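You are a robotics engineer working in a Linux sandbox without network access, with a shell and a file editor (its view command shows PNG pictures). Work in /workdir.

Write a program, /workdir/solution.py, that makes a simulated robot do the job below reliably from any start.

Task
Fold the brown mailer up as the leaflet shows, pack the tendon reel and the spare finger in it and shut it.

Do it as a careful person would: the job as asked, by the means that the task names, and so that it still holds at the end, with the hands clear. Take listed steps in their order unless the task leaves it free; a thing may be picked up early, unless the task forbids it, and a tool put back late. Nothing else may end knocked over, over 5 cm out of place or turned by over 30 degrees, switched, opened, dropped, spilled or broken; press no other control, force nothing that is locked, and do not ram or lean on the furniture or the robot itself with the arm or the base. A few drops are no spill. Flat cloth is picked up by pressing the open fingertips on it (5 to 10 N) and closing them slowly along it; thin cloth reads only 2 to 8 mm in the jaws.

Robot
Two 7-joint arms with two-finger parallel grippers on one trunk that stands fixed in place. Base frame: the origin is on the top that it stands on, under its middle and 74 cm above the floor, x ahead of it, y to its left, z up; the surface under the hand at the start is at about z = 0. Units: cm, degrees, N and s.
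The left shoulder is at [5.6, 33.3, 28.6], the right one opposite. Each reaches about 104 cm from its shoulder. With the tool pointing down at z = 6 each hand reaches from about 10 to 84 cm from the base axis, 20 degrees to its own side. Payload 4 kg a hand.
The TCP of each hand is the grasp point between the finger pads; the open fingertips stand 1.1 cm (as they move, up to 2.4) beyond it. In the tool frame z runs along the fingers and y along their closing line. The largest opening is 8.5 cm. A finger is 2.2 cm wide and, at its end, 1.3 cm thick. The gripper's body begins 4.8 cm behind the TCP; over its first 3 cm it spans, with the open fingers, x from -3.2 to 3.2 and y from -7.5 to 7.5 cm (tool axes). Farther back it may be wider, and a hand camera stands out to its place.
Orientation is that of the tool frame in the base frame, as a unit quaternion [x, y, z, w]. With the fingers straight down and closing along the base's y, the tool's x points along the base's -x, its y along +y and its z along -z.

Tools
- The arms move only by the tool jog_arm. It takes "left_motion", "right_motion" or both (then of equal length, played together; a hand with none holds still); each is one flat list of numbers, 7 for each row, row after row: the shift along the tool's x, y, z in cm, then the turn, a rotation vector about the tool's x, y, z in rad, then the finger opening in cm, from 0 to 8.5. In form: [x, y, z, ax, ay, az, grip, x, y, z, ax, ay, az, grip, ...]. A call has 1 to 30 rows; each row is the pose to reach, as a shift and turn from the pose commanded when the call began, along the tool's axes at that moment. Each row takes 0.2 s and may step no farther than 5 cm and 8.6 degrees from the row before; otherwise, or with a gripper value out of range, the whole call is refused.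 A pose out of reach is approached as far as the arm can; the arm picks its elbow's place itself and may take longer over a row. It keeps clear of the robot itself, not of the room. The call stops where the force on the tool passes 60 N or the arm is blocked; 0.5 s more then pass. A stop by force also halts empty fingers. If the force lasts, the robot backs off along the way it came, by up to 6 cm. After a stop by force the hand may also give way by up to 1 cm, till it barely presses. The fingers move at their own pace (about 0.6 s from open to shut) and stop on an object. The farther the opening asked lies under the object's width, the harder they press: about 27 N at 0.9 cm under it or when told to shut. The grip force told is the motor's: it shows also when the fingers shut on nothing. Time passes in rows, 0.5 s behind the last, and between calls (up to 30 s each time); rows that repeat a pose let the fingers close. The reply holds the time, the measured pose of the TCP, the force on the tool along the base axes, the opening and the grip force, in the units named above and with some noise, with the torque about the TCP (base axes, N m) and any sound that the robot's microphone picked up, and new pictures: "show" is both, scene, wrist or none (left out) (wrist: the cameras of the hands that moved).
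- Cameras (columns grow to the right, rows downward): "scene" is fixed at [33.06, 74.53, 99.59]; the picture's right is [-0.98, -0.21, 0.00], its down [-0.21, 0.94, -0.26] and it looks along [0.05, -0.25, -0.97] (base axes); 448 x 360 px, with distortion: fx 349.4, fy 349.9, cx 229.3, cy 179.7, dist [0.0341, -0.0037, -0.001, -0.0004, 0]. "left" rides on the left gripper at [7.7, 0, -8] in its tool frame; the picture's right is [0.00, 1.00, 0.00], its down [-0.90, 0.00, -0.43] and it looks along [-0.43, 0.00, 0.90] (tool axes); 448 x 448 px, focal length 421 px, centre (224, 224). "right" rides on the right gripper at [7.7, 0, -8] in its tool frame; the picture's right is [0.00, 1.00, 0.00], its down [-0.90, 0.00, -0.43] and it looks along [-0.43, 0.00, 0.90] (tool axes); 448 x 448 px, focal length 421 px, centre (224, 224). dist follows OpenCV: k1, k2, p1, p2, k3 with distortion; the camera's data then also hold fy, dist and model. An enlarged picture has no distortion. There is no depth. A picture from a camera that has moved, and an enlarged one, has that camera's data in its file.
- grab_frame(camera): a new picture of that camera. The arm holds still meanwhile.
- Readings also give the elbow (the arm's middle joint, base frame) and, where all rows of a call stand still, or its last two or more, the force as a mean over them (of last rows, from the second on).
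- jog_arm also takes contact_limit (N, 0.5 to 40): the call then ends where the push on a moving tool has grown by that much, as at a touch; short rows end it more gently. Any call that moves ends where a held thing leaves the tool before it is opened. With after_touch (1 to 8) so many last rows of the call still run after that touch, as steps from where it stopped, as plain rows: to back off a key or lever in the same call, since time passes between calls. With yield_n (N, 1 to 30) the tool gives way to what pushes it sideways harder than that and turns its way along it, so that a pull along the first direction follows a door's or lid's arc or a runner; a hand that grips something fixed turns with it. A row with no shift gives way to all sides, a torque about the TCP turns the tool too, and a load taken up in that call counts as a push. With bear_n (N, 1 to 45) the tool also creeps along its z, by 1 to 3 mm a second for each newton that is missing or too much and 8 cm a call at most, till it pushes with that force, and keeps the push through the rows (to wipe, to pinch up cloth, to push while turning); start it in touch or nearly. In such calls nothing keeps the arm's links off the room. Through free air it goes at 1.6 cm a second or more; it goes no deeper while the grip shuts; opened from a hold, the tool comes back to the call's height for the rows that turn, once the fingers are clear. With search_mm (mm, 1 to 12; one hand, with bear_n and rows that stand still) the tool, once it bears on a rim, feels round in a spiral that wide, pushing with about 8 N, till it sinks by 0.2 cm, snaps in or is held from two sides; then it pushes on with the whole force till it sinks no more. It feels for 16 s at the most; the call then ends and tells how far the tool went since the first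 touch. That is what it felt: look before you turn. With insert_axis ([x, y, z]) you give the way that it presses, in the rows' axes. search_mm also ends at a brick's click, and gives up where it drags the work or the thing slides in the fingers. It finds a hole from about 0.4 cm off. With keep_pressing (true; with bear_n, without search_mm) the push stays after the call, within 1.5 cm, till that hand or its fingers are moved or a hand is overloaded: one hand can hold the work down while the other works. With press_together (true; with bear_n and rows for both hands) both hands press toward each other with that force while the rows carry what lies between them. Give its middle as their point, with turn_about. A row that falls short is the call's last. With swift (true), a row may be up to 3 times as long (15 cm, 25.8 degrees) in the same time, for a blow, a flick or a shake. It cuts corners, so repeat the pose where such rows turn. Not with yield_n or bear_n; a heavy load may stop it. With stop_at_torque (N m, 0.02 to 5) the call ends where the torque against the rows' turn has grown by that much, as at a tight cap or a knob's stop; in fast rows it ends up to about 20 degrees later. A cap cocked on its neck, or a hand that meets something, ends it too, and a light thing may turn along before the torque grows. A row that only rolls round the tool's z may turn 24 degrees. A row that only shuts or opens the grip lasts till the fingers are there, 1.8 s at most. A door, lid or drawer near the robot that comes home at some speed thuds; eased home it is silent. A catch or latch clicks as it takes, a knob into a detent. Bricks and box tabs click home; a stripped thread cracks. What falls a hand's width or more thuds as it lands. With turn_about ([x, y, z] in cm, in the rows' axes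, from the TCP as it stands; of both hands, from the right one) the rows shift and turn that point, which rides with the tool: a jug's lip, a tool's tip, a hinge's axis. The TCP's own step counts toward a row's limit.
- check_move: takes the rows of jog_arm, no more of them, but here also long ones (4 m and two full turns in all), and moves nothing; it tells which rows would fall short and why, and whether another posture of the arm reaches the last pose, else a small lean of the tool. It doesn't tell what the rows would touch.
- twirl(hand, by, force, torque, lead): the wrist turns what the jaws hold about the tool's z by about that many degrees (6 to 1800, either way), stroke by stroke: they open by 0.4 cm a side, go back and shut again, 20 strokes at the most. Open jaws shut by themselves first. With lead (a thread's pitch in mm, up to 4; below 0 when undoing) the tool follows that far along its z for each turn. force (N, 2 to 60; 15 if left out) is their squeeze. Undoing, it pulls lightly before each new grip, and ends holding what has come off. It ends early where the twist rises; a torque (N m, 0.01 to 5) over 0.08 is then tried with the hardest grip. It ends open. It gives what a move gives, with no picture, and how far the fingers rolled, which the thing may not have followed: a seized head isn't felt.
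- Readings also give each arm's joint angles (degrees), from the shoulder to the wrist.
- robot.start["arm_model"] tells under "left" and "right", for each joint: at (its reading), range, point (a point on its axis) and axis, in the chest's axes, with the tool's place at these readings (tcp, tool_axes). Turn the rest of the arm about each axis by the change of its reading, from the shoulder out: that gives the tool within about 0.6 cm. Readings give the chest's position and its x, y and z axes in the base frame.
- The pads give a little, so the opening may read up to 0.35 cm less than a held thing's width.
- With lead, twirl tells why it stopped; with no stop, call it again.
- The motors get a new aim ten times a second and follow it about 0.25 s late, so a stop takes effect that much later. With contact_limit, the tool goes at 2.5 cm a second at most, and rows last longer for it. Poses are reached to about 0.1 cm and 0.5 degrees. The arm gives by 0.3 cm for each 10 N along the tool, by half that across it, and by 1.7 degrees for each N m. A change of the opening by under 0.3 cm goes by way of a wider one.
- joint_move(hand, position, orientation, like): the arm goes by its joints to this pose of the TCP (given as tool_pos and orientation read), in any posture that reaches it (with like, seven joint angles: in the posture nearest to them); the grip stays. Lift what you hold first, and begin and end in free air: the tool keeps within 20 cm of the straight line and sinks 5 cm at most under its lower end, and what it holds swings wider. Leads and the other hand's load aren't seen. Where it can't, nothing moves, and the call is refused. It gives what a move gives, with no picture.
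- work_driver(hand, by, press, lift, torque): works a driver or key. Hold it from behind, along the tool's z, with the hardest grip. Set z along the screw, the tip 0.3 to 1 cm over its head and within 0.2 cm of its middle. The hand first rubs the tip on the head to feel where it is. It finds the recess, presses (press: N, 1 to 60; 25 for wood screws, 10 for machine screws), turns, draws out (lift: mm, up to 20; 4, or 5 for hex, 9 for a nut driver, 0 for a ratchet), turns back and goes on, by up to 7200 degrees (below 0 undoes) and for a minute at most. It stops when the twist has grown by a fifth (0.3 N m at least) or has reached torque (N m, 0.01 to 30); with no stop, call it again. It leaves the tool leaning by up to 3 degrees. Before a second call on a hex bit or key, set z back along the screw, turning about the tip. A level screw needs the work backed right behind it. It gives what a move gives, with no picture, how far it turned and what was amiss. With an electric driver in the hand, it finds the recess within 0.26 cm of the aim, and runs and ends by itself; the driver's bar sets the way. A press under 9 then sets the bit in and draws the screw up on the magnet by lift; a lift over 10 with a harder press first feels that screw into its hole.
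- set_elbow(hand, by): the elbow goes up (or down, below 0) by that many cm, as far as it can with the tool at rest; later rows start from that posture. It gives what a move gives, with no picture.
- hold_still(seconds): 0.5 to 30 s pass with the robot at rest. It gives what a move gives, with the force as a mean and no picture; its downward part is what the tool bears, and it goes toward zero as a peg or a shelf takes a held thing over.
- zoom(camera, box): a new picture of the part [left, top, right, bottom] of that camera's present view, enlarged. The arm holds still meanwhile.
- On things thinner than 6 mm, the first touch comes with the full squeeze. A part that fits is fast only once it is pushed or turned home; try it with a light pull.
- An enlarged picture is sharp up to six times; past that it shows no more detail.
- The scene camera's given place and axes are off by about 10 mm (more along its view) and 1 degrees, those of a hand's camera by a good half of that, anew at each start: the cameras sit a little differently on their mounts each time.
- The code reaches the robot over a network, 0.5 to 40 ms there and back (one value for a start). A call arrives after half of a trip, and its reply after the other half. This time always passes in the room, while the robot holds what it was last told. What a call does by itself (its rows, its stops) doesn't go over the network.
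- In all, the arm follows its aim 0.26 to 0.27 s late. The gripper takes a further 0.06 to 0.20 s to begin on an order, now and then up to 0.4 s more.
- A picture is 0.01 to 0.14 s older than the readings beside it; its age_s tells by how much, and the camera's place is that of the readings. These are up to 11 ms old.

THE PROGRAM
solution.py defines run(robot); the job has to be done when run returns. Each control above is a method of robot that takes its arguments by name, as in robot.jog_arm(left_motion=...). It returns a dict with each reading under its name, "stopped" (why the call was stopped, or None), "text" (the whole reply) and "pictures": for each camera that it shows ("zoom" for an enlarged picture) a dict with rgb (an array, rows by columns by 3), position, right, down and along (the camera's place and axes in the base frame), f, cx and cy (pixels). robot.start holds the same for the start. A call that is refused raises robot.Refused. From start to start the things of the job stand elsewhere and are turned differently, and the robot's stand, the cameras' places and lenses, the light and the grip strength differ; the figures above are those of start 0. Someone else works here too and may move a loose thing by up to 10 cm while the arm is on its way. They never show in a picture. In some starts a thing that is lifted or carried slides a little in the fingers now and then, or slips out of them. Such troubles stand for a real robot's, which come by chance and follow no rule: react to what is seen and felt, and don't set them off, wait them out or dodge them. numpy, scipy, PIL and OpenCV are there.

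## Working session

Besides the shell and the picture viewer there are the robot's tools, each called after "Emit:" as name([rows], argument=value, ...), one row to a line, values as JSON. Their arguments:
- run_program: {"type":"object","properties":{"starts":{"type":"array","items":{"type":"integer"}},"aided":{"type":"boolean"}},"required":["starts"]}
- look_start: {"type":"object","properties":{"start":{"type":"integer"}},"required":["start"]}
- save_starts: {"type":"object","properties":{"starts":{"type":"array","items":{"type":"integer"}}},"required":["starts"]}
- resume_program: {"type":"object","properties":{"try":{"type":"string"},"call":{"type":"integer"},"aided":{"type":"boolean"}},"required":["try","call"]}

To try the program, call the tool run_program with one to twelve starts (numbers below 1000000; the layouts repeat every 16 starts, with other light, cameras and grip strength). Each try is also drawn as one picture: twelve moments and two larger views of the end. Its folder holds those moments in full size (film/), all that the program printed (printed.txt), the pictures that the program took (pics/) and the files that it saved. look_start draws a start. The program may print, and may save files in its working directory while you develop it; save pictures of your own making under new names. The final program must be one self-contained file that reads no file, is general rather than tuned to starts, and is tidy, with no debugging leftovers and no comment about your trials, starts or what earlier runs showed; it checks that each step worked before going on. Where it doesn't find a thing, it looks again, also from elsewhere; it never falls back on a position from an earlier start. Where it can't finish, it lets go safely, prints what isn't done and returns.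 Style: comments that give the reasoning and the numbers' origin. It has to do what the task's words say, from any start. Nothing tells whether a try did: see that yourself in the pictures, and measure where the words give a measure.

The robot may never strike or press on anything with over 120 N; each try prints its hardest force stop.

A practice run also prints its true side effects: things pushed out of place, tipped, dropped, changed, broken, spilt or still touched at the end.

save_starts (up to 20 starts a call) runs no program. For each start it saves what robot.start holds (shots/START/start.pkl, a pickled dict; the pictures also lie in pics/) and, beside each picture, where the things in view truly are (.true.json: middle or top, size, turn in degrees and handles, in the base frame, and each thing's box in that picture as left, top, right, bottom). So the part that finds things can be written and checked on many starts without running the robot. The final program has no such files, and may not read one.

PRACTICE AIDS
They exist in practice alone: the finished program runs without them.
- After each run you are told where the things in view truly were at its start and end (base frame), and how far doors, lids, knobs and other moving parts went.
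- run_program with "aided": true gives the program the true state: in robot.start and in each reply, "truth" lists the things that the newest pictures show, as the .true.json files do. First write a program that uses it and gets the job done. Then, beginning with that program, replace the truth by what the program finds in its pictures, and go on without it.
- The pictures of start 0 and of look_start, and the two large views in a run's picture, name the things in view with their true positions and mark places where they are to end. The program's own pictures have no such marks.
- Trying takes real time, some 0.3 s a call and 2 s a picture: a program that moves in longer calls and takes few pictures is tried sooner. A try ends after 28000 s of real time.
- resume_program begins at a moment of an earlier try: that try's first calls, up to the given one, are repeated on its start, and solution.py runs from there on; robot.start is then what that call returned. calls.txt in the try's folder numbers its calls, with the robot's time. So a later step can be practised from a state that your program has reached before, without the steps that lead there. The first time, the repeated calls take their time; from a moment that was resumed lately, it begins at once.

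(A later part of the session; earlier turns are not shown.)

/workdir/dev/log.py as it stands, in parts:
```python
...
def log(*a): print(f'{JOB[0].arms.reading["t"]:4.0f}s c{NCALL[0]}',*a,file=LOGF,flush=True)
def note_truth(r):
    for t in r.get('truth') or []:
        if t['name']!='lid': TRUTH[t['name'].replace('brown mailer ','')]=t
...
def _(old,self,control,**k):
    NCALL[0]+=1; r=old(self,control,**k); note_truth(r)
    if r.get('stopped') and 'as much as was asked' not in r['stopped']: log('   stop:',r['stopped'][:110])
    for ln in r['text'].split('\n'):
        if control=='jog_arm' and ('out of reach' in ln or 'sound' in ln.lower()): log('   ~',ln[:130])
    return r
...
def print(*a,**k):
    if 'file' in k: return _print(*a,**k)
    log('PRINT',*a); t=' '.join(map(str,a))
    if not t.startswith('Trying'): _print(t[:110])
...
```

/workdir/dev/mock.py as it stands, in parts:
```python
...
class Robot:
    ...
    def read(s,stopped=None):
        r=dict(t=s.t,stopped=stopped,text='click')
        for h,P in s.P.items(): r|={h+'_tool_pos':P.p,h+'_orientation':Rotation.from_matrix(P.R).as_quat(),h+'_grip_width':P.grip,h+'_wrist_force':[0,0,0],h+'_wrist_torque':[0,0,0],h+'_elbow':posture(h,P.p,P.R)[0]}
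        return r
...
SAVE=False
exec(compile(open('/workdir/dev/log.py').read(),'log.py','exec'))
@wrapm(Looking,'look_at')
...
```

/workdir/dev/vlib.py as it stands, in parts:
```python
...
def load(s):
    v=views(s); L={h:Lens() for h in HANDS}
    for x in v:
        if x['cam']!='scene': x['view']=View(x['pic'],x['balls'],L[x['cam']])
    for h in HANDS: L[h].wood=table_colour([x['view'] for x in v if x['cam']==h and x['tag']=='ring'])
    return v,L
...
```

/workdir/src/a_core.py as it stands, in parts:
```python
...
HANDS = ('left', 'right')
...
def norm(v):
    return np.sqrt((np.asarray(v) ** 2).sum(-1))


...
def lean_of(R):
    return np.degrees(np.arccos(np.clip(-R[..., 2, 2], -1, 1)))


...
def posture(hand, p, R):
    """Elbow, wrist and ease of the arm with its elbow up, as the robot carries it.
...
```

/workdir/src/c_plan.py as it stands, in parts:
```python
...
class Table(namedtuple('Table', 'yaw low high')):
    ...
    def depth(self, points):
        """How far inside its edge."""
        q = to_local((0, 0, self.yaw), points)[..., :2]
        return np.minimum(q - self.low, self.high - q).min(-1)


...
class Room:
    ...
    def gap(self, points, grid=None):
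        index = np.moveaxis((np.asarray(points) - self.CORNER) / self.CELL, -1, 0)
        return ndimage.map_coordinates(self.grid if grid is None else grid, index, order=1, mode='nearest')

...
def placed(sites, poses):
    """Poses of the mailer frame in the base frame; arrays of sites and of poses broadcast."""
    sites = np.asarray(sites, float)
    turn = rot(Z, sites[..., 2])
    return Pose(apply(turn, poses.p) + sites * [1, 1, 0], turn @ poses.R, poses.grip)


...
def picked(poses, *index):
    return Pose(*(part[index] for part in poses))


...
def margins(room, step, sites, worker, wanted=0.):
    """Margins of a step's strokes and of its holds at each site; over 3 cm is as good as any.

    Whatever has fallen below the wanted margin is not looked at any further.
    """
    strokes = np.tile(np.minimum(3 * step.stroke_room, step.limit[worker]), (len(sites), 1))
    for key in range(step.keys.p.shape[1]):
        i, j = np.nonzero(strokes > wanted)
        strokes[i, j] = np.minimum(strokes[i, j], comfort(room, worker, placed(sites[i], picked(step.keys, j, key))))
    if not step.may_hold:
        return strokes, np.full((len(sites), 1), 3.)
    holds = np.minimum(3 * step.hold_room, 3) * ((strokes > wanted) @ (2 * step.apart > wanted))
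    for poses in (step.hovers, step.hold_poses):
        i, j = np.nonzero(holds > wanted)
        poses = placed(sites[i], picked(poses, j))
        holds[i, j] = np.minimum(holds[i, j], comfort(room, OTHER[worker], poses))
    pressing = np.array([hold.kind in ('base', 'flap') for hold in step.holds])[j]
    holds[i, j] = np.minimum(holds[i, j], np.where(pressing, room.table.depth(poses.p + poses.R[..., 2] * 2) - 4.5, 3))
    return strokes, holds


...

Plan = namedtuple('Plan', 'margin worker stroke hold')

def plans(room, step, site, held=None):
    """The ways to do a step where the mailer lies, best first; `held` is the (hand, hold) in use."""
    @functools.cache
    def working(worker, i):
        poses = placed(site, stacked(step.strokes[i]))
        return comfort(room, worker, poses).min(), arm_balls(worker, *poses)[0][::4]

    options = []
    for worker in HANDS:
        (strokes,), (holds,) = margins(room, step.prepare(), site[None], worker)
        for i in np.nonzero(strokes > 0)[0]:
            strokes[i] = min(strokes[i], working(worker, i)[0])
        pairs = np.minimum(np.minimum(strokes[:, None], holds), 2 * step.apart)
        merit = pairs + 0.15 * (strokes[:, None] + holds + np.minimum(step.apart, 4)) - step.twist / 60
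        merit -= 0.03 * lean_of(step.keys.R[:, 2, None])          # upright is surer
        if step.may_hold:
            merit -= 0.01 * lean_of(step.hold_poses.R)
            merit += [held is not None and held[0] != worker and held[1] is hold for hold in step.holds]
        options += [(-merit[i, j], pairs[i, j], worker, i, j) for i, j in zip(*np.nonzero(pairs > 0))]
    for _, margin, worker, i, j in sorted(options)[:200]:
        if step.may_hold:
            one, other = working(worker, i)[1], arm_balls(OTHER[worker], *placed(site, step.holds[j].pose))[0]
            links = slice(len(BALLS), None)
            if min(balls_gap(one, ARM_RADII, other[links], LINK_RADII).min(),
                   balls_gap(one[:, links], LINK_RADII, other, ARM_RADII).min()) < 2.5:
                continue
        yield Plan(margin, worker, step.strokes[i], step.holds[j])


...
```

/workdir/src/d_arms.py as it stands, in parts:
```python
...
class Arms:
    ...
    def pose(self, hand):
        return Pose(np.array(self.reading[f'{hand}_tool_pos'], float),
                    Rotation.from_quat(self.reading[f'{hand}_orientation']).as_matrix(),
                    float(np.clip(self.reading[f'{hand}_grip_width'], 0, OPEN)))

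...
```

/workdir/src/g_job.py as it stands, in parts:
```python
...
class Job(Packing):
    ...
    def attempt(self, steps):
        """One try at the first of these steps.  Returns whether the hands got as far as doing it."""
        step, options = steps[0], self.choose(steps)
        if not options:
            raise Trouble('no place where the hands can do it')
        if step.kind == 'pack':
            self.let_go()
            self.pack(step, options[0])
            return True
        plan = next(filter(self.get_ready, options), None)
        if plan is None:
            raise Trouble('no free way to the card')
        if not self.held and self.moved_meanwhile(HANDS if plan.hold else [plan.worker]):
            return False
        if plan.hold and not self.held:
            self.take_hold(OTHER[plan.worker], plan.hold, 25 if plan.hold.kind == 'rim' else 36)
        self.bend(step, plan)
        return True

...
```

```bash
cd /workdir; ls runs/066_start3 runs/066_start3/film | head -50; sed -n 160,170p runs/066_start3/calls.txt | cut -c1-200; python3 - <<'E'
import pickle,numpy as np
np.set_printoptions(precision=1,suppress=True)
D=pickle.load(open('runs/066_start3/state3.pkl','rb'))
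print(D['table'],D['leaflet'],D['lying'])
print({k:v for k,v in D['reading'].items() if 'joint' in k or 'elbow' in k or 'tool_pos' in k})
E
```

```text
runs/066_start3:
calls.txt
film
film.png
log.txt
pics
printed.txt
rec.pkl
solution.py
state0.pkl
state1.pkl
state2.pkl
state3.pkl

runs/066_start3/film:
00_0s.png
01_25s.png
02_51s.png
03_82s.png
04_106s.png
05_137s.png
06_166s.png
07_212s.png
08_270s.png
09_363s.png
10_432s.png
11_521s.png
160 348.7 s grab_frame
161 353.9 s jog_arm
162 353.9 s grab_frame
163 358.9 s jog_arm
164 361.5 s jog_arm
165 363.4 s jog_arm
166 365.0 s jog_arm
167 367.0 s jog_arm
168 368.0 s jog_arm
169 369.6 s jog_arm
170 372.0 s jog_arm
(-135.0, array([-86.5, -26. ]), array([35.5, 43.5])) [  57.1   19.4 -128.8] {'spare finger': array([ 38.4,  62.2, 119.4]), 'tendon reel': array([54.6, 58.2,  0. ])}
{'left_tool_pos': [20.29, 47.66, 33.88], 'left_joint angles': [-78.4, -22.4, 17.9, 128.7, -31.5, 78.2, 42.9], 'left_elbow': [2.17, 17.67, 67.63], 'right_tool_pos': [27.96, 16.35, 27.08], 'right_joint angles': [71.5, 33.3, 10.3, 67.4, -5.7, 79.8, -86.0], 'right_elbow': [13.87, -11.3, 63.56]}
```

View /workdir/runs/066_start3/film/09_363s.png

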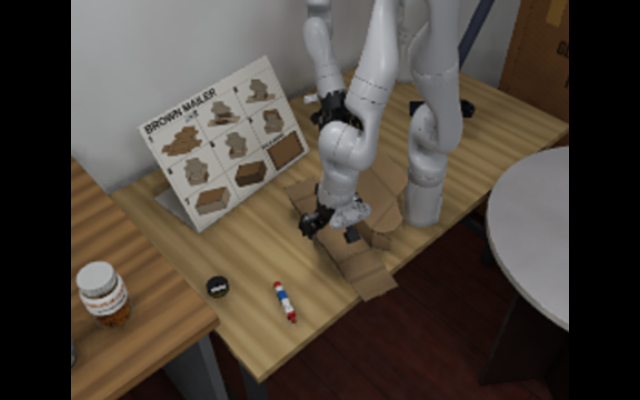

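```bash
cd /workdir; cat > solution.py <<'E'
import cv2
def run(robot):
    s=robot.start
    print({k:v for k,v in s.items() if k.startswith('right') and 'model' not in k})
    print(s['text'][:300])
    for c in ('scene',):
        p=robot.grab_frame(camera=c)['pictures'][c]
        cv2.imwrite('my_'+c+'.png',cv2.resize(p['rgb'][...,::-1],None,fx=2,fy=2))
E
cat rs; head -3 runs/066_start3/calls.txt
```

```text
#!/bin/sh
# ./rs runs/033_start2 k [flags] : build with the state saved before step k; prints the call to resume from
python - "$1" "$2" <<'EOP'
import sys,base64,pickle
b=open(f'{sys.argv[1]}/state{sys.argv[2]}.pkl','rb').read(); print('resume',sys.argv[1].split('/')[-1],'call',pickle.loads(b)['call'])
open('/workdir/dev/state.py','w').write(f'STATE={base64.b64encode(b)!r}\n')
EOP
shift; shift; ./build dev/state.py "$@"
1 2.0 s jog_arm
2 3.4 s jog_arm
3 4.3 s jog_arm
```

Emit:
resume_program(try="runs/066_start3", call=164, aided=true)

```text
start 3: the program ran to its end; ended at 361 s after 1 calls; force stops 0; side effects: none; picture: runs/067_start3/film.png
truly, at the start (base frame, cm): brown mailer middle [27.3, 42.4, 0.1], turned -99.0 degrees; tendon reel middle [54.5, 58.3, 0.9], turned -154.0 degrees; brown mailer inside top [27.7, 42.3, 0.3], turned -99.0 degrees; spare finger middle [38.5, 62.0, 1.0], turned 118.0 degrees; brown mailer left lid wing middle [44.8, 49.8, 0.1], turned to 0.0 degrees (shut 90.0, open 0.0); brown mailer left back ear middle [36.8, 51.7, 0.1], turned to 0.0 degrees (shut 90.0, open 0.0); brown mailer left inner wall middle [30.0, 60.5, 0.1], turned to -0.0 degrees (shut 90.0, open 0.0); silica gel jar middle [68.6, 75.7, 21.9], turned -135.0 degrees; lid middle [68.6, 75.7, 27.4], turned -135.0 degrees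; brown mailer left wall top middle [29.5, 57.3, 0.1], turned to -0.0 degrees (shut 90.0, open 0.0); brown mailer left outer wall middle [29.0, 54.0, 0.1], turned to -0.0 degrees (shut 90.0, open 0.0); brown mailer lid middle [43.2, 40.0, 0.1], turned to -0.0 degrees (shut 90.0, open 0.0); brown mailer back wall middle [35.3, 41.2, 0.1], turned to -0.0 degrees (shut 90.0, open 0.0); brown mailer tuck flap middle [50.8, 38.8, 0.1], turned to -0.0 degrees (shut 90.0, open 0.0); leaflet middle [56.8, 19.4, 13.3], turned -128.0 degrees; brown mailer left front ear middle [21.0, 54.1, 0.1], turned to -0.0 degrees (shut 90.0, open 0.0)
truly, at the end (base frame, cm): brown mailer middle [27.5, 39.9, 0.1], turned 121.0 degrees; tendon reel middle [54.5, 58.3, 0.9], turned -154.0 degrees; brown mailer inside top [27.1, 39.7, 0.3], turned 121.0 degrees; spare finger middle [38.5, 62.0, 1.0], turned 118.0 degrees; brown mailer left lid wing middle [25.2, 26.9, 9.9], turned to 0.1 degrees (shut 90.0, open 0.0); brown mailer right front ear middle [27.1, 52.1, 2.8], turned to -0.9 degrees (shut 90.0, open 0.0); brown mailer front wall middle [32.7, 43.0, 3.0], turned to 71.4 degrees (shut 90.0, open 0.0); brown mailer left back ear middle [26.9, 27.8, 3.0], turned to -45.6 degrees (shut 90.0, open 0.0); brown mailer right outer wall middle [21.4, 49.9, 0.2], turned to 0.6 degrees (shut 90.0, open 0.0); brown mailer right lid wing middle [14.9, 43.9, 9.9], turned to 0.0 degrees (shut 90.0, open 0.0); brown mailer right wall top middle [19.7, 52.8, 0.2], turned to -0.1 degrees (shut 90.0, open 0.0); brown mailer back wall middle [23.1, 37.2, 3.2], turned to 88.9 degrees (shut 90.0, open 0.0); brown mailer right back ear middle [16.5, 44.9, 3.0], turned to -45.5 degrees (shut 90.0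, open 0.0); brown mailer lid middle [20.1, 35.4, 9.8], turned to -42.0 degrees (shut 90.0, open 0.0); brown mailer left inner wall middle [37.0, 24.3, 0.1], turned to 0.0 degrees (shut 90.0, open 0.0); brown mailer left wall top middle [35.3, 27.0, 0.1], turned to 0.0 degrees (shut 90.0, open 0.0)
truly, parts that move: brown mailer left lid wing turns from 90 (shut) to 0 (open) degrees: 0 at the start, 0 to 0.1 on the way, 0.1 at the end; brown mailer left back ear turns from 90 (shut) to 0 (open) degrees: 0 at the start, -80.3 to 0.1 on the way, -45.6 at the end; brown mailer left inner wall turns from 90 (shut) to 0 (open) degrees: -0 at the start, -0 to -0 on the way, 0 at the end; brown mailer left wall top turns from 90 (shut) to 0 (open) degrees: -0 at the start, -0 to -0 on the way, 0 at the end; brown mailer left outer wall turns from 90 (shut) to 0 (open) degrees: -0 at the start, -0 to 0.4 on the way, 0 at the end; brown mailer lid turns from 90 (shut) to 0 (open) degrees: -0 at the start, -79.6 to 31.1 on the way, -42 at the end; brown mailer back wall turns from 90 (shut) to 0 (open) degrees: -0 at the start, -0.3 to 167.1 on the way, 88.9 at the end; brown mailer tuck flap turns from 90 (shut) to 0 (open) degrees: -0 at the start, -3.2 to 7.9 on the way, -0.9 at the end
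{'right_tool_pos': [25.62, 18.3, 10.37], 'right_orientation': [0.881, -0.299, -0.244, -0.272], 'right_wrist_force': [0.6, 0.0, -0.3], 'right_wrist_torque': [0.01, 0.02, -0.03], 'right_grip_width': 0.01, 'right_gripper_force': 21.1, 'right_joint angles': [25.1, 46.8, -35.6, 109.9, -53.9, 16.7, -33.9], 'right_elbow': [33.65, -20.78, 57.78], "right joints allow a turn about the tool's z of": [160.0, -330.0]}
t: 360.7
left_tool_pos: [29.13, 48.69, 12.12]
left_orientation: [0.486, 0.864, -0.067, 0.115]
left_wrist_force: [0.4, -0.9, 1.1]
left_wrist_torque: [-0.01, -0.03, 0.02]
left_grip_width: 5.59
left_gripper_force: 0.0
left_joint angles: [-37.8, 18.0, 15.6, 130.5, -28.9, 41.9, -45.0]
left_elbow: [16.13,
```

```bash
cd /workdir; cat src/b_strokes.py
```

```text
# ---------------------------------------------------------------------------- holds
# The blank weighs a quarter of a newton, so the second hand has to hold it for every bend.
# Two fingertips set apart keep it from pivoting.

Hold = namedtuple('Hold', 'kind side pose hover')


def backed_off(pose, by):
    return pose._replace(p=pose.p - pose.R[:, 2] * by)


def swivelled(pose, pivot, turn):
    return Pose(pivot + turn @ (pose.p - pivot), turn @ pose.R, pose.grip)


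def press(kind, side, spot, yaw, lean, grip):
    """Both fingertips on a spot of the card; the tool leans about the line through them."""
    R = upright(yaw)
    R = leaned(R, R[:, 0], lean)
    tip = np.array(spot, float) + Z * PAD_X * abs(np.sin(np.radians(lean)))
    pose = Pose(tip - R[:, 2] * tip_z(grip), R, grip)
    return Hold(kind, side, pose, pose._replace(p=pose.p + Z * 2.5 - R[:, 2] * 2.5))


ERECT = {'back wall': 85, 'front wall': 88, 'lid': -43}     # how the box stands once its sides are locked


def on_lid_end(folds, x, camera, depth, grip=0):
    """The jaws round the tuck flap, in line with it, so deep from its free edge."""
    R = leaned(upright(camera), Y, 90 - folds['back wall'] - folds['lid'] - folds.get('tuck flap', 0))
    return Pose(on_panel('tuck flap', (x, 21.15 + TUCK - depth), folds) - R[:, 2] * tip_z(0), R, grip)


def _holds():
    holds = []
    leans = (-38, -20, 0, 20, 35)
    # One tip on the base, behind the reach of the overbent front wall, yet far enough from the
    # back crease that lifting the wall (3 N) cannot prise the base up.
    for x, angle, turn, lean in itertools.product((-6.5, 0, 6.5), range(0, 181, 30), (-90, 90), leans):
        spot = np.array([x, 2.0, CARD]) + rot(Z, angle) @ X * 3.5
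        if abs(spot[0]) <= 6.6:
            holds.append(press('base', None, spot, angle + turn, lean, 6.3))
    for side, s in SIGN.items():
        for yaw, lean in itertools.product(range(0, 360, 30), leans):
            grip = 5 + 1.8 * np.cos(np.radians(yaw)) ** 2        # the flap is wider than it is long
            holds.append(press('flap', side, (17.7 * s, 0, CARD), yaw, lean, grip))
        for yaw, lean in itertools.product((0, 180), (0, 15, 30, 45)):
            R = leaned(upright(yaw), s * X, lean)
            for x in (2.5, 4, 5.5):                               # beside the thumb notch
                pose = Pose(np.array([x * s, -HALF_Y, 3.0]) - R[:, 2] * tip_z(0), R, 0)
                holds.append(Hold('pinch', side, pose, backed_off(Pose(pose.p - Y * 1.0, R, 5.6), 7)))
        # On top of a finished side: the tips lie across its outer edge and leave the wing room to pass.
        # Leaned further, they would squeeze the box out sideways.
        for yaw, lean, y in itertools.product((0, 180), (15, 22), (0.5, -1)):
            R = leaned(upright(yaw), s * X, lean)
            slope = R[:, 0] * np.sign(R[0, 0]) * s
            tip = np.array([(HALF_X + CARD / 2) * s, y, HEIGHT + CARD]) + slope * (PAD_X - 0.7)
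            pose = Pose(tip - R[:, 2] * tip_z(5.5), R, 5.5)
            holds.append(Hold('rim', side, pose, pose._replace(p=pose.p + Z * 1.5 + s * X * 2.5)))
    for x, camera in itertools.product((-2.5, 0, 2.5), (0, 180)):  # deep enough to hold the lid itself
        holds.append(Hold('lid', None, on_lid_end(ERECT, x, camera, 6.6), on_lid_end(ERECT, x, camera, -0.4, OPEN)))
    return holds


HOLDS = _holds()


# ---------------------------------------------------------------------------- strokes
# A crease gives elastically up to 13 degrees, yields at 1 N cm for each cm of its length, and
# when let go keeps 0.56 of the largest bend.  So a flap that is to stand near 90 degrees is
# bent to about 145.  A stroke is a list of (pose of the tool, fold angles meanwhile).

KEEPS = 0.5
TIP_CORNERS = np.array([(i * x, j * y, z) for i in (1, -1) for j in (1, -1)
                        for x, y, z in ((PAD_X, PAD_Y, 2.4), (0.8, 1.4, 1.85))])


def low_corner(R, out, grip=0):
    """From the TCP to the lowest point of the fingertips' side that faces against `out`."""
    across = int(np.argmax(abs(out @ R[:, :2])))
    half = np.array([PAD_X, grip / 2 + PAD_Y])
    corner = -half * np.sign(R[2, :2].round(3))
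    corner[across] = -half[across] * np.sign(out @ R[:, across])
    return R @ np.append(corner, tip_z(grip))


def pushing(name, flat, folds, R):
    """The shut fingers just touching the outer face of a panel at a point of it."""
    normal = -placement(name, folds)[0][:, 2]
    corners = TIP_CORNERS @ R.T
    height = corners @ normal
    weights = np.exp((height.min() - height) / 0.35)             # hands over smoothly between corners
    offset = weights @ corners / weights.sum()
    return Pose(on_panel(name, flat, folds, 0) - offset + normal * (offset @ normal - height.min()), R, 0)


# A flat flap is started by friction on its free edge.  Long flaps bow under that push; `top` is
# the shape that the first lift ends in, and `rest` what the creases keep of it.
Lift = namedtuple('Lift', 'panel out reach push top rest')
LIFTS = {'front wall': Lift('front wall', -Y, HALF_Y + HEIGHT, 12, {'front wall': 40}, {'front wall': 17}),
         'back wall': Lift('tuck flap', Y, HALF_Y + HEIGHT + LID + TUCK, 4.5,
                           {'back wall': 7, 'lid': 29, 'tuck flap': 8}, {'lid': 6, 'tuck flap': 1})}
ON_PAD = 1.5                              # how far above the fingertip a raised edge is to ride


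def swung(lift, folds, inward=0.):
    """From a flat flap's free edge to a point of its outer face, `inward` from that edge."""
    name, reach = lift.panel, lift.reach - inward
    while PANELS[name].crease > reach:
        name = PANELS[name].parent
    return on_panel(name, lift.out[:2] * reach, folds, 0) - lift.out * lift.reach


def first_lift(lift, touching, folds):
    """The poses that start a flat flap: over the table beside its edge, on it, at the edge, and up."""
    beside = touching.p + lift.out * 1.3
    return [(touching._replace(p=p), folds) for p in (beside + Z * 3.5, beside, touching.p, touching.p + swung(lift, lift.top))]


def wall_stroke(name, folds, x, camera, sideways, forward):
    """Raise the front or the back wall by its free edge and overbend it.

    A fingertip pressed against the edge takes it along an arc by friction.  Once the flap is
    steep, the tip pushes its face.  The back wall is led by the far end of the lid, which bows
    meanwhile.  The tip stays there: sliding towards the wall would buckle the lid's crease.
    """
    lift, front = LIFTS[name], name == 'front wall'
    R = leaned(leaned(upright(camera), X, sideways), -lift.out, forward)
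    touching = Pose(lift.out * lift.reach + X * x - low_corner(R, lift.out), R, 0)
    furthest = 143 if front else 134
    rest = {**folds, **({name: 74} if front else {name: 58, 'lid': 16})}

    def at(angle, preload=0.):
        shape = {name: angle}
        if not front:
            shape['lid'] = np.interp(angle, [0, 9, 45, 65, 90], [6, 26, 29, 29, 20])
            shape['tuck flap'] = np.interp(angle, [0, 9, 50, 70], [1, 6, 6, 2])
        steep = ramp(sum(shape.values()), 80 + forward, 95 + forward)
        p = touching.p + swung(lift, shape, preload * (1 - steep) + ON_PAD * steep) + R[:, 2] * ON_PAD * (1 - steep) + Z * 0.2 * steep
        return touching._replace(p=p), {**folds, **shape}

    first = 17 if front else 0
    angles = np.arange(20, furthest, 7) if front else [1.5, 3, 5, 7, *np.arange(9, furthest, 5)]
    path = first_lift(lift, touching, folds) + [at(first, -1.0)] * 3 + [at(first)]
    path += [at(angle, 0.1 * ramp(angle, 65, 40)) for angle in angles] + [at(furthest)] * 5
    for angle in np.arange(furthest - 8, 61 if front else 45, -8):
        pose, shape = at(angle)
        path.append((pose, shape if angle > rest[name] else rest))
    return path + [(pose._replace(p=pose.p + lift.out + Z * 5), rest)]


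def upright_stroke(folds, x, camera, sideways):
    """Set the back wall upright and the lid leaning back, out of the hands' way.

    A leaning wall holds its ears too high for the sides to roll over them.  The jaws take the
    tuck flap deep enough to hold the lid as well, and use the lid as a push rod on the wall.
    """
    R = leaned(upright(camera), X, sideways)
    rest = {**folds, 'back wall': 88, 'lid': -43, 'left back ear': -46, 'right back ear': -46}

    def at(wall, lid, grip=0, further=0.):
        now = {**folds, 'back wall': wall, 'lid': lid}
        along = leaned(R, Y, 90 - wall - lid)
        tip = on_panel('lid', (x, 21.15 + TUCK - 6.6 - further), now)
        return Pose(tip - along[:, 2] * tip_z(0), along, grip), now

    first = folds['back wall'], folds['lid']
    path = [at(*first, OPEN, further) for further in (-8, -5, -2.5, 0)] + [at(*first, grip) for grip in (6, 4, 2, 0, 0, 0, 0)]
    path += [at(wall, np.interp(wall, [first[0], 70, 90, 150], [first[1], 2, -18, -60])) for wall in range(first[0] + 5, 147, 5)]
    path += [at(*state) for state in ((150, -60), (165, -75), (150, -66), (138, -60), (126, -54), (114, -48), (106, -45))]
    path += [at(106, -45, grip) for grip in (2, 4, 6, OPEN, OPEN)]
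    return path + [(at(106, -45, OPEN, further)[0], rest) for further in (-4, -8)]


EAR_KNOTS = (-46, -15, 20, 70, 166)


def ear_stroke(name, folds, yaw, leans):
    """Push an ear round its upright crease with the shut fingers, almost flat against its wall.

    It then rests square.  One that stuck out would ride up the rising side and lay its wall back.
    `leans` lists the hand's turn and its lean (outwards, away from the box) at EAR_KNOTS.
    """
    out, back = PANELS[name].out, 'back' in name
    away, furthest, rest = (Y if back else -Y), 166, 88

    def at(angle, pressing=True):
        late = ramp(angle, 0, 70)                                 # by then the knuckles have to clear the walls
        flat = (out[0] * (EAR_X + 4.2 - 1.0 * late), away[1] * (HALF_Y + 3.3 + 0.8 * late))
        now = {**folds, name: angle}
        if pressing and back:                                     # the free wall gives a little under the push
            now['back wall'] += 6 * np.cos(np.radians(angle))
        turn, outwards, further = (np.interp(angle, EAR_KNOTS, part) for part in np.transpose(leans))
        lean = out * outwards + away * further
        R = leaned(upright((yaw + turn) * out[0]), lean + 1e-9, norm(lean))
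        return pushing(name, flat, now, R), {**now, name: angle if pressing else max(angle, rest)}

    start = min(folds.get(name, 0), 0)
    panel = placement(name, folds)[0]
    behind = at(start, False)[0]
    behind = behind._replace(p=behind.p - panel[:, 2] * 1.3)
    easing = [at(angle, False) for angle in range(furthest - 14, rest - 20, -14)]
    return ([(behind._replace(p=behind.p + panel @ out * 3 + out + Z), folds), (behind, folds)]
            + [at(angle) for angle in [*range(start, 30, 7), *range(35, furthest, 11)] + [furthest] * 5]
            + easing + [(backed_off(easing[-1][0], 5), easing[-1][1])])


def side_folds(side, folds, raised, rolled):
    """The outer wall pushes the ears in as it rises.  Of the double crease, the first one yields first."""
    ears = {f'{side} {end} ear': max(folds[f'{side} {end} ear'], raised) for end in ('front', 'back')}
    inner = max(min(0.4 * rolled, 14), rolled - 90)
    return {**folds, **ears, f'{side} outer wall': raised, f'{side} wall top': rolled - inner, f'{side} inner wall': inner}


def astride(R, out, x, y, height, grip):
    """The jaws closing along `out`, with the outer finger's pad at x and the tips at a height."""
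    low = low_corner(R, out, grip)
    return Pose(out * (x - grip / 2) + Y * (y - low[1]) + Z * (height - low[2]), R, grip)


def side_point(side, folds, inward=0.):
    """Distance from the middle and height of a point on an inner wall's outer face."""
    point = on_panel(f'{side} inner wall', (SIGN[side] * (SIDE_END - inward), 0), folds, 0)
    return point[0] * SIGN[side], point[2]


SIDE_TILT = 3.5                           # lifts a flat side's edge 1.8 cm off the table


def side_stroke(side, folds, y, camera, lean):
    """Raise a side's outer wall, while the holder tilts the card so that a finger gets below its edge.

    The double crease above the wall is only half as strong as its own, so a push on the free edge
    raises the inner wall instead.  That serves as a handle: the jaws shut on it and pull it up.
    """
    out, R, grip = SIGN[side] * X, leaned(upright(camera), Y, lean), 6.8
    below = 1.2                                                   # the tip, under the edge

    def edge(raised, rolled):
        return side_point(side, side_folds(side, folds, raised, rolled))

    def at(x, height, opening, raised, rolled):
        return astride(R, out, x, y, height, opening), side_folds(side, folds, raised, rolled)

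    def lifting(rolled, away=0., up=0.):
        """At first the hand leans outwards, which keeps its inner finger above the outer wall."""
        x, z = edge(0, rolled)
        pose, now = at(x + away, z + up - below, grip, 0, rolled)
        return swivelled(pose, out * x + Z * z, rot(np.cross(Z, out), 18 * ramp(rolled, 40, 10))), now

    path = [lifting(0, 1.2, 5), lifting(0, 1.2), lifting(0)] + [lifting(rolled, -0.1) for rolled in range(2, 47, 4)]
    (x, z), (shut_x, shut_z) = edge(0, 46), edge(0, 90)
    centre, depth = shut_x - CARD / 2, shut_z - (z - below)
    for share in (0.2, 0.4, 0.6, 0.8, 1, 1, 1, 1):
        opening = grip * (1 - share)
        path.append(at((x - grip / 2) * (1 - share) + centre * share + opening / 2, z - below, opening, 0, 45 + 45 * share))
    for raised in [*range(6, 91, 6), 90, 90, 90]:
        x, z = edge(raised, 90 - raised)
        path.append(at(x - CARD / 2, z - depth, 0, raised, 90 - raised))
    path += [at(x + 0.8 * opening, z - depth, opening, 90 - 6 * opening, 6 * opening) for opening in (1.7, 3.4, 5.1, grip, grip)]
    return path + [at(x + 0.8 * grip, z + 1.5, grip, 40, 36)]


def roll_stroke(side, folds, y, camera, lean):
    """Roll a raised side's inner wall over the ears and squeeze until its tab clicks home.

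    One finger of the half open jaws leads the inner wall over.  By then the other one has come
    down outside the outer wall, and shutting the jaws finishes the fold.
    """
    out, R, grip = SIGN[side] * X, leaned(upright(camera), Y, lean), 4.6

    def leading(raised, rolled, away=0.):
        now = side_folds(side, folds, raised, rolled)
        x, z = side_point(side, now, 2.3)
        slope = np.radians(raised + rolled)
        shoulder = max(0.68 * np.sin(slope) + 0.55 * np.cos(slope), 0) / max(np.sin(slope), 0.5)
        return astride(R, out, x + shoulder + away + PAD_Y + grip, y, z, grip), now

    def squeezing(opening, height, slack, rolled):
        x = HALF_X + CARD / 2 + slack - max(0.84 - opening, 0) / 2
        return astride(R, out, x, y, height, opening), side_folds(side, folds, 90, rolled)

    start = leading(40, 36, 2)
    path = [(backed_off(start[0], 4), start[1]), start]
< truncated lines 286-287 >
..., 97), (77, 103))]
    path += [squeezing(*row) for row in ((grip, 5.8, 1.2, 96), (grip, 5.4, 0.6, 100), (grip, 4.7, 0.3, 110), (grip, 4.0, 0.3, 119),
                                         (4.2, 3.4, 0.3, 128), (3.4, 3.0, 0.3, 140), (2.6, 3.0, 0.3, 150),
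                                         (1.8, 3.0, 0.2, 162), (1.2, 3.0, 0.1, 172))]
    path += [squeezing(0.6, 3.0, 0, 180)] * 3 + [squeezing(0.6, height, 0, 180) for height in (2.8, 2.6, 2.4, 2.2, 2.2)]
    opened = squeezing(3.0, 3.0, 1.08, 180)
    return path + [opened] * 3 + [(backed_off(opened[0], 7), opened[1])]


# The reel goes to the back and the spare finger across the front, clear of where the wings and the
# tuck flap come down.  `camera` is the hand's heading there, `tips` their height above the item's underside.
Item = namedtuple('Item', 'name size place camera tips yaws')
REEL = Item('tendon reel', (5, 5, 1.7), (1.0, 1.6), 90, 0.35, range(0, 360, 20))
FINGER = Item('spare finger', (11.5, 1.8, 1.9), (0, -2.1), 0, 0.7, (0, 180))
SQUEEZE = 1.2                             # asked under an item's width: the full grip
OVER_FLOOR = 1.8                          # from this high on, an item is lowered by feel


def grasp(item, camera, lean):
    """The hand round an item that lies at the origin, leaned about its closing line."""
    R, width = leaned(upright(camera), upright(camera)[:, 0], lean), item.size[1]
    pad = Z * (item.tips + PAD_X * abs(R[2, 0]) - 0.6 * R[2, 2])  # 0.6 up from the tips
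    return Pose(pad - R[:, 2] * (tip_z(width) - 0.6), R, width)


def pack_stroke(item, folds, camera, lean):
    pose = grasp(item, camera, lean)
    return [(pose._replace(p=pose.p + (*item.place, height)), folds) for height in (10, 7.5, 4.5, OVER_FLOOR)]


def wing_stroke(name, folds, yaw, outward, forward):
    """Lift a wing's edge on the flank of the shut fingers, then lay it flat on the lid with their tip."""
    out, furthest, rest = PANELS[name].out, 175, 92
    R = leaned(leaned(upright(yaw), out, outward), -Y, forward)
    shaft = -R[:, 2] @ placement('lid', folds)[0]                 # towards the wrist, in the lid's axes
    flush = np.degrees(np.arctan2(shaft[2], shaft @ out))         # the wing's angle when it lies along the fingers

    def at(angle, pressing=True):
        now, level = {**folds, name: angle}, {**folds, name: max(angle, flush)}
        edge = [on_panel(name, (out[0] * 13, 17.2), state) for state in (now, level)]
        pose = pushing(name, (out[0] * (13 - 1.6), 17.2 - 1.6 * shaft[1]), level, R)
        return pose._replace(p=pose.p + edge[0] - edge[1]), {**folds, name: angle if pressing else max(angle, rest)}

    below = at(-14)[0]
    easing = [at(angle, False) for angle in range(furthest - 15, rest - 20, -15)]
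    return ([(below._replace(p=below.p + out * 3 + Z), folds), (below, folds)]
            + [at(angle) for angle in [*range(0, furthest, 10)] + [furthest] * 12]
            + easing + [(backed_off(easing[-1][0], 5), easing[-1][1])])


def tuck_stroke(folds, x, camera):
    """Take the tuck flap in the jaws and turn it up, no further than square.

    What it has left of its spring presses on the front wall and is what keeps the lid shut.
    No hold is needed: the leaning lid passes the moment on to the table.
    """
    furthest, rest = 100, 48

    def at(angle, grip=0, depth=3.):
        now = {**folds, 'tuck flap': angle}
        return on_lid_end(now, x, camera, depth, grip), now

    path = [at(0, OPEN, depth) for depth in (-3, 3)] + [at(0, grip) for grip in (6, 4, 2, 0, 0, 0, 0)]
    path += [at(angle) for angle in [*range(6, furthest, 6)] + [furthest] * 4 + [*range(furthest - 7, rest, -7)]]
    return path + [at(rest, grip) for grip in (2, 4, 6, 6)] + [at(rest, 6, -3)]


def shut_stroke(folds, x, camera, sideways):
    """Bring the lid over with one fingertip while the other keeps the tuck flap bent.

    The flap's edge only clears the front wall when it is bent to 106 degrees, more than it keeps
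    by itself.  Lid and flap form a roof, and the half open jaws come down on its two slopes.
    """
    loose, first = folds['tuck flap'], folds['back wall'] + folds['lid'] - 90

    def at(tilt, tuck, lean, behind=1.2, grip=OPEN):
        """The lid leans forward by `tilt`, the hand back by `lean`; the rear tip is so far `behind` the ridge."""
        wall = np.interp(tilt, [first, -25], [folds['back wall'], 91])
        now = {**folds, 'back wall': wall, 'lid': 90 + tilt - wall, 'tuck flap': tuck}
        R = leaned(leaned(upright(camera), X, sideways), Y, lean)
        corner = R @ [-PAD_X * np.sign(round(R[2, 0], 3)), np.sign(R[1, 1]) * grip / 2, tip_z(grip)]
        return Pose(on_panel('lid', (x, 21.15 - behind), now, 0) - corner, R, grip), now

    def roof(tilt, tuck, lean, down):
        """The front tip is so far down the flap; the rule of sines gives the rest."""
        front, rear, ridge = np.sin(np.radians([tilt + tuck - 90 + lean, 90 - tilt - lean, tuck]))
        return at(tilt, tuck, lean, down * front / rear, down * ridge / rear + 0.1)

    start = at(first, loose, 46)[0]
    start = start._replace(p=start.p + Y * 1.5 - Z)
    path = [(backed_off(start, 7), folds), (start, folds)]
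    path += [at(tilt, loose, np.interp(tilt, [first, 22], [46, 38])) for tilt in range(first, 22, 7)]
    path += [at(22, loose, 38, grip=grip) for grip in (7, 5.5, 4.7, 4.7)]
    knots = np.array([(24, loose, 32, 3.6), (32, 62, 18, 3.6), (39, 76, 8, 3.6), (45, 90, 0, 3.6), (49, 102, 0, 3.6), (52, 111, 0, 3.5),
                      (58, 111, 0, 2.9), (64, 110, 0, 2.35), (70, 104, 0, 1.8)])
    path += [roof(*row) for a, b in zip(knots, knots[1:]) for row in np.linspace(a, b, 3, endpoint=False)]
    path += [at(tilt, 100, 0, 5.25, grip) for tilt, grip in ((70, 5.1), (72, 5.3), (74, 5.6), (76, 5.9), (77, 6.2), (78, 6.5), (79, 6.8), (80, 6.8))]
    path += [at(tilt, 90, 0, 5.25, 6.8) for tilt in (83, 86, 88, 90, 91, 91, 91, 91)]
    return path + [(backed_off(path[-1][0], 5), path[-1][1])]


# ---------------------------------------------------------------------------- steps

def some(items, count):
    """So many items spread evenly over a list, with both of its ends."""
    return [items[k] for k in np.linspace(0, len(items) - 1, count).round().astype(int)]


def stacked(poses):
    return Pose(*(np.array(part, float) for part in zip(*poses)))


# What each kind of step is called, and the least angles that it has to leave for the next ones to work.
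GOALS = {'wall': lambda name: (f'raise the {name}', {name: 57} if name == 'front wall' else {name: 45, 'lid': -20}),
         'upright': lambda name: ('set the back wall upright', {name: 78, 'lid': -70}),
         'ear': lambda name: (f'fold in the {name}', {name: 72}),
         'side': lambda side: (f'raise the {side} side', {f'{side} outer wall': 28}),
         'roll': lambda side: (f'roll in and lock the {side} side', {f'{side} outer wall': 75}),
         'pack': lambda item: (f'pack the {item.name}', {}),
         'wing': lambda name: (f'bend the {name}', {name: 82}),
         'tuck': lambda name: (f'bend the {name}', {name: 35}),
         'shut': lambda name: ('shut the lid', {name: 82})}


class Step:
    """One bend, with all the strokes and holds that keep clear of the card and of each other."""

    def __init__(self, kind, subject, folds, touched, make, choices, may_hold):
        self.kind, self.subject, self.before = kind, subject, folds
        self.title, self.goal = GOALS[kind](subject)
        self.touched, self.make, self.choices, self.may_hold = touched, make, list(choices), may_hold
        self.after = make(*self.choices[0])[-1][1]
        self.strokes = None
        self.limit = dict.fromkeys(HANDS, 3.)                     # on the margin that a hand has with each stroke

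    def prepare(self):
        if self.strokes is not None:
            return self
        states = [folds for _, folds in self.make(*self.choices[0])]
        keys = sorted({0, 1, *some(range(2, len(states)), 22)})
        others = [name for name in PANELS if name not in self.touched]
        dots = {k: (raised_dots(states[k], self.touched), raised_dots(states[k], others)) for k in keys}
        self.strokes, room = [], []
        for choice in self.choices:
            stroke = [pose for pose, _ in self.make(*choice)]
            gap = min(hand_gap(stroke[0]._replace(p=p), dots[0][1]) for p in np.linspace(stroke[0].p, stroke[1].p, 4))
            for k in keys:
                # The links may graze the flap that is being pushed; it gives way.
                gap = min(gap, hand_gap(stroke[k], dots[k][0], slice(2, None)) + 0.6,
                          hand_gap(stroke[k], dots[k][1]), lowest_link(stroke[k]) - CARD)
                if gap < 0.3:
                    break
            else:
                self.strokes.append(stroke)
                room.append(gap)
        self.stroke_room = np.array(room)
        self.keys = stacked([stacked([stroke[0], *some(stroke[1:], 7)]) for stroke in self.strokes])

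        if not self.may_hold:
            self.holds, self.apart, self.twist = [None], np.full((len(room), 1), 9.), np.zeros((len(room), 1))
            return self

        swept = np.concatenate([part for k in keys for part in dots[k]])
        self.holds, room = [], []
        for hold in filter(self.may_hold, HOLDS):
            gripped = {'pinch': ['front wall'], 'lid': ['lid', 'tuck flap'], 'rim': [f'{hold.side} {part}' for part in (
                'outer wall', 'wall top', 'inner wall', 'front ear', 'back ear')]}.get(hold.kind, [])
            rest = np.concatenate([raised_dots(states[k], set(PANELS) - set(gripped)) for k in keys]) if gripped else swept
            opened = hold.pose._replace(grip=hold.hover.grip)
            gap = min(hand_gap(opened, np.concatenate(dots[0]), slice(2, None)), hand_gap(hold.pose, rest) + (0.5 if hold.kind == 'rim' else 0.2),
                      hand_gap(hold.hover, np.concatenate(dots[0])), lowest_link(hold.pose) - CARD)
            if gap >= 0.3:
                self.holds.append(hold)
                room.append(gap)
        self.hold_room = np.array(room)
        self.hold_poses = stacked([hold.pose for hold in self.holds])
        self.hovers = stacked([hold.hover for hold in self.holds])
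        holder = hand_balls(*self.hold_poses)[:, None]
        radii = BALLS[:, 3] + 1.0 * (BALLS[:, 2] < -20)           # the robot keeps its wrists further apart
        self.apart = np.array([balls_gap(hand_balls(*stacked(some(stroke, 16))), radii, holder, radii).min(1)
                               for stroke in self.strokes])
        waiting = hand_balls(*stacked([stroke[0] for stroke in self.strokes]))[:, None]
        self.apart = np.minimum(self.apart, balls_gap(waiting, radii, hand_balls(*self.hovers), radii))
        # A push that passes the holder at a distance twists the card under it; it slips near 130 N cm.
        self.twist = np.zeros_like(self.apart)
        if self.kind == 'wall':
            tips = [poses.p + poses.R[..., 2] * 2 for poses in (stacked([stroke[2] for stroke in self.strokes]), self.hold_poses)]
            self.twist = abs(tips[0][:, None, 0] - tips[1][:, 0]) * LIFTS[self.subject].push
            self.apart = np.minimum(self.apart, (105 - self.twist) / 10)
        return self


def wall_step(name, folds):
    front = name == 'front wall'
    choices = itertools.product((-5.5, -2.6, 2.6, 5.5) if front else (-3.8, 3.8), (-90, 90), (0, -14, 14, -28, 28), (0, 10))
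    touched = [name] if front else [name, 'lid', 'tuck flap']
    return Step('wall', name, folds, touched, lambda *choice: wall_stroke(name, folds, *choice), choices,
                lambda hold: hold.kind == ('base' if front else 'flap'))


def upright_step(folds):
    choices = itertools.product((-4, 0, 4), (0, 180), (0, -12, 12))
    return Step('upright', 'back wall', folds, ['back wall', 'lid', 'tuck flap'], lambda *choice: upright_stroke(folds, *choice),
                choices, lambda hold: hold.kind == 'flap')


def ear_step(side, end, folds):
    name = f'{side} {end} ear'
    if end == 'front':
        choices = [(yaw, [(0, *lean)] * 5) for yaw in range(0, 360, 30) for lean in itertools.product((0, 18, 34), (-15, 0, 15))]
    else:
        choices = [(yaw, [(0, *first), (-10, 48, 5), (-33, 24 + last / 2, -5), (-58, 9 + last, -13), (turn, last, -20)])
                   for yaw in (-20, -8, 4, 160, 172, 184) for first in ((52, 6), (48, 15)) for last in (3, 17, 30) for turn in (-70, -88)]
    return Step('ear', name, folds, [name], lambda *choice: ear_stroke(name, folds, *choice), choices,
                lambda hold: hold.kind == 'pinch')


def side_step(side, kind, folds):
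    touched = [f'{side} {part}' for part in ('outer wall', 'wall top', 'inner wall', 'front ear', 'back ear')]
    choices = itertools.product((-2.4, 2.4) if kind == 'side' else (-1.2, 0, 1.2), (-90, 90), (0, -12, 12, -24, -36))
    stroke = side_stroke if kind == 'side' else roll_stroke
    return Step(kind, side, folds, touched, lambda *choice: stroke(side, folds, *choice), choices,
                lambda hold: hold.kind == 'pinch')


def pack_step(item, folds):
    choices = itertools.product((item.camera, item.camera + 180), (0, -15, 15, -30, 30))
    return Step('pack', item, folds, ['front wall'], lambda *choice: pack_stroke(item, folds, *choice), choices, None)


def wing_step(side, folds):
    name = f'{side} lid wing'
    choices = itertools.product(range(0, 360, 30), (25, 36, 47), (-10, 8, 26))
    return Step('wing', name, folds, [name], lambda *choice: wing_stroke(name, folds, *choice), choices,
                lambda hold: hold.kind == 'lid')


def tuck_step(folds):
    choices = itertools.product((-2.5, 0, 2.5), (0, 180))
    return Step('tuck', 'tuck flap', folds, ['tuck flap'], lambda *choice: tuck_stroke(folds, *choice), choices, None)


def shut_step(folds):
    choices = itertools.product((-2.5, 0, 2.5), (0, 180), (0, -10, 10, -20, 20))
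    return Step('shut', 'lid', folds, ['lid', 'tuck flap', 'front wall'], lambda *choice: shut_stroke(folds, *choice),
                choices, lambda hold: hold.kind == 'rim')


def leaflet_steps():
    """The bends in the leaflet's order, with the packing as soon as the box stands."""
    steps = []

    def add(make, *arguments):
        steps.append(make(*arguments, steps[-1].after if steps else {}))

    add(wall_step, 'front wall')
    add(wall_step, 'back wall')
    add(upright_step)
    steps[-1].after = {**steps[-1].after, 'front wall': 90}       # from here on it is held upright
    for side, end in itertools.product(SIGN, ('back', 'front')):
        add(ear_step, side, end)
    for side, kind in itertools.product(('right', 'left'), ('side', 'roll')):
        add(side_step, side, kind)
    steps[-1].after = {**steps[-1].after, **ERECT}
    for item in (REEL, FINGER):
        add(pack_step, item)
    for side in SIGN:
        add(wing_step, side)
    add(tuck_step)
    add(shut_step)
    return steps
```

```bash
cd /workdir; python3 - <<'E'
import re
def sub(f,a,b,c=1):
    s=open(f).read(); assert a in s,(f,a); open(f,'w').write(s.replace(a,b,c))
sub('src/c_plan.py',"""    if not step.may_hold:
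        return strokes, np.full((len(sites), 1), 3.)
""","""    if step.kind == 'wall':                                       # that stroke begins on the table, beside the card
        beside = placed(sites[:, None], picked(step.keys, slice(None), 1))
        strokes = np.minimum(strokes, room.table.depth(beside.p + beside.R[..., 2] * 2.4) - 2)
    if not step.may_hold:
        return strokes, np.full((len(sites), 1), 3.)
""")
sub('src/c_plan.py',"Plan = namedtuple('Plan', 'margin worker stroke hold')","Plan = namedtuple('Plan', 'margin worker number stroke hold')")
sub('src/c_plan.py',"yield Plan(margin, worker, step.strokes[i], step.holds[j])","yield Plan(margin, worker, i, step.strokes[i], step.holds[j])")
sub('src/c_plan.py',"""        if step.may_hold:
            merit -= 0.01 * lean_of(step.hold_poses.R)
""","""        for hand, number in step.tried:                           # what has failed is likely to fail again
            merit -= (hand == worker) * (0.3 + (np.arange(len(strokes))[:, None] == number))
        if step.may_hold:
            merit -= 0.01 * lean_of(step.hold_poses.R)
""")
sub('src/b_strokes.py',"        self.strokes = None\n","        self.strokes, self.tried = None, []                       # tried: (hand, number of its stroke)\n")
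sub('src/g_job.py',"""        if plan.hold and not self.held:
            self.take_hold""","""        step.tried.append((plan.worker, plan.number))
        if plan.hold and not self.held:
            self.take_hold""")
sub('dev/log.py',"""    NCALL[0]+=1; r=old(self,control,**k); note_truth(r)
""","""    NCALL[0]+=1; b4=self.reading; r=old(self,control,**k); note_truth(r)
    if 'left_tool_pos' in r:
        K=[f'{h}_{w}' for h in HANDS for w in('tool_pos','orientation','joint angles','elbow')]
        if 'left_joint angles' in r: pickle.dump((NCALL[0],control,k,{h:tuple(p) for h,p in self.aim.items()},{q:b4[q] for q in K},{q:r[q] for q in K},r['stopped']),open('moves.pkl','ab'))
        for h in HANDS:
            g=JOB[0].room.gap(np.array(r[f'{h}_elbow'],float)[None],JOB[0].room.furniture)[0]
            if g<8 and f'{h}_motion' in k: log(f'   elbow {h} {g:.1f} from furniture, {norm(posture(h,*self.pose(h)[:2])[0]-r[f"{h}_elbow"]):.1f} off')
""")
E
grep -n "def .*\|^[A-Z_]* =" dev/mock.py | head -30; cat dev/off.py
```

```text
7:    def __init__(s):
10:    def read(s,stopped=None):
14:    def jog_arm(s,**k):
21:def view(self,hand): return hand_camera(self.arms.pose(hand),COLUMNS)
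23:def survey(j):
31:def read_card(v,site,folds,names): return Fit(site+(S>15)*rng.normal(size=3)*[.3,.3,1],folds,1.*bool(v),.1)
32:def fit_card(v,site,folds): return Fit(site,folds,1.,.1)
33:def find_item(v,item,table,near): return np.array([*near[:2],near[2] if table else 0]),1.
39:def _(old,self,*a,**k):
45:def _(old,self,f):
import sys,time,glob,pickle,os
exec(''.join(open(f).read() for f in sorted(glob.glob('/workdir/src/[abc]_*.py'))+['/workdir/dev/lay.py','/workdir/dev/tables.py']))
np.set_printoptions(precision=1,suppress=True,linewidth=200)
def world(s):
    T=truth_things(s); site=lambda t:np.array([*t['centre'][:2],t['yaw']])
    room=Room(table_of(s),LEAF.get(s) or site(T['leaflet']))
    things=[Thing(site(T[n]),T[n]['size']) for n in('tendon reel','spare finger') if n in T]
    room.set_things(things); return room,site(T['brown mailer']),things
if __name__=='__main__':
    steps=[s.prepare() for s in leaflet_steps()[:int(os.environ.get("N",15))]]
    print('best possible',[round(float(np.minimum(np.minimum(3*s.stroke_room[:,None],3*getattr(s,'hold_room',1)),2*s.apart).max()),1) for s in steps])
    for s in map(int,sys.argv[1:]):
        t=time.time(); room,site,things=world(s); print('== layout',s,site)
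        k=0; line=''
        while k<len(steps):
            if k==11: room.set_things([])
            p=next(plans(room,steps[k],site),None)
            if p is None or p.margin<(.8 if k else .2):
                sl=Slides(room,site,steps[k].before); t1=time.time(); c=better_site(room,sl,steps[k:11] if k<11 else steps[k:],.9)
                c=[] if c is None else [c]
                if not c and p is None: line+=f'\n   STUCK at {steps[k].subject} reachable {np.isfinite(sl.cost).sum()}'; break
                if c: site=sl.sites[c[0]]; site[2]=wrap(site[2]); line+=f'\n   slide {sl.cost[c[0]]:.0f} to {site} [{time.time()-t1:.0f}s]: '; p=next(plans(room,steps[k],site))
            line+=f' {k}{p.worker[0]}{p.margin:.1f}'; k+=1
        print(line,f'  ({time.time()-t:.0f}s)',flush=True)
```

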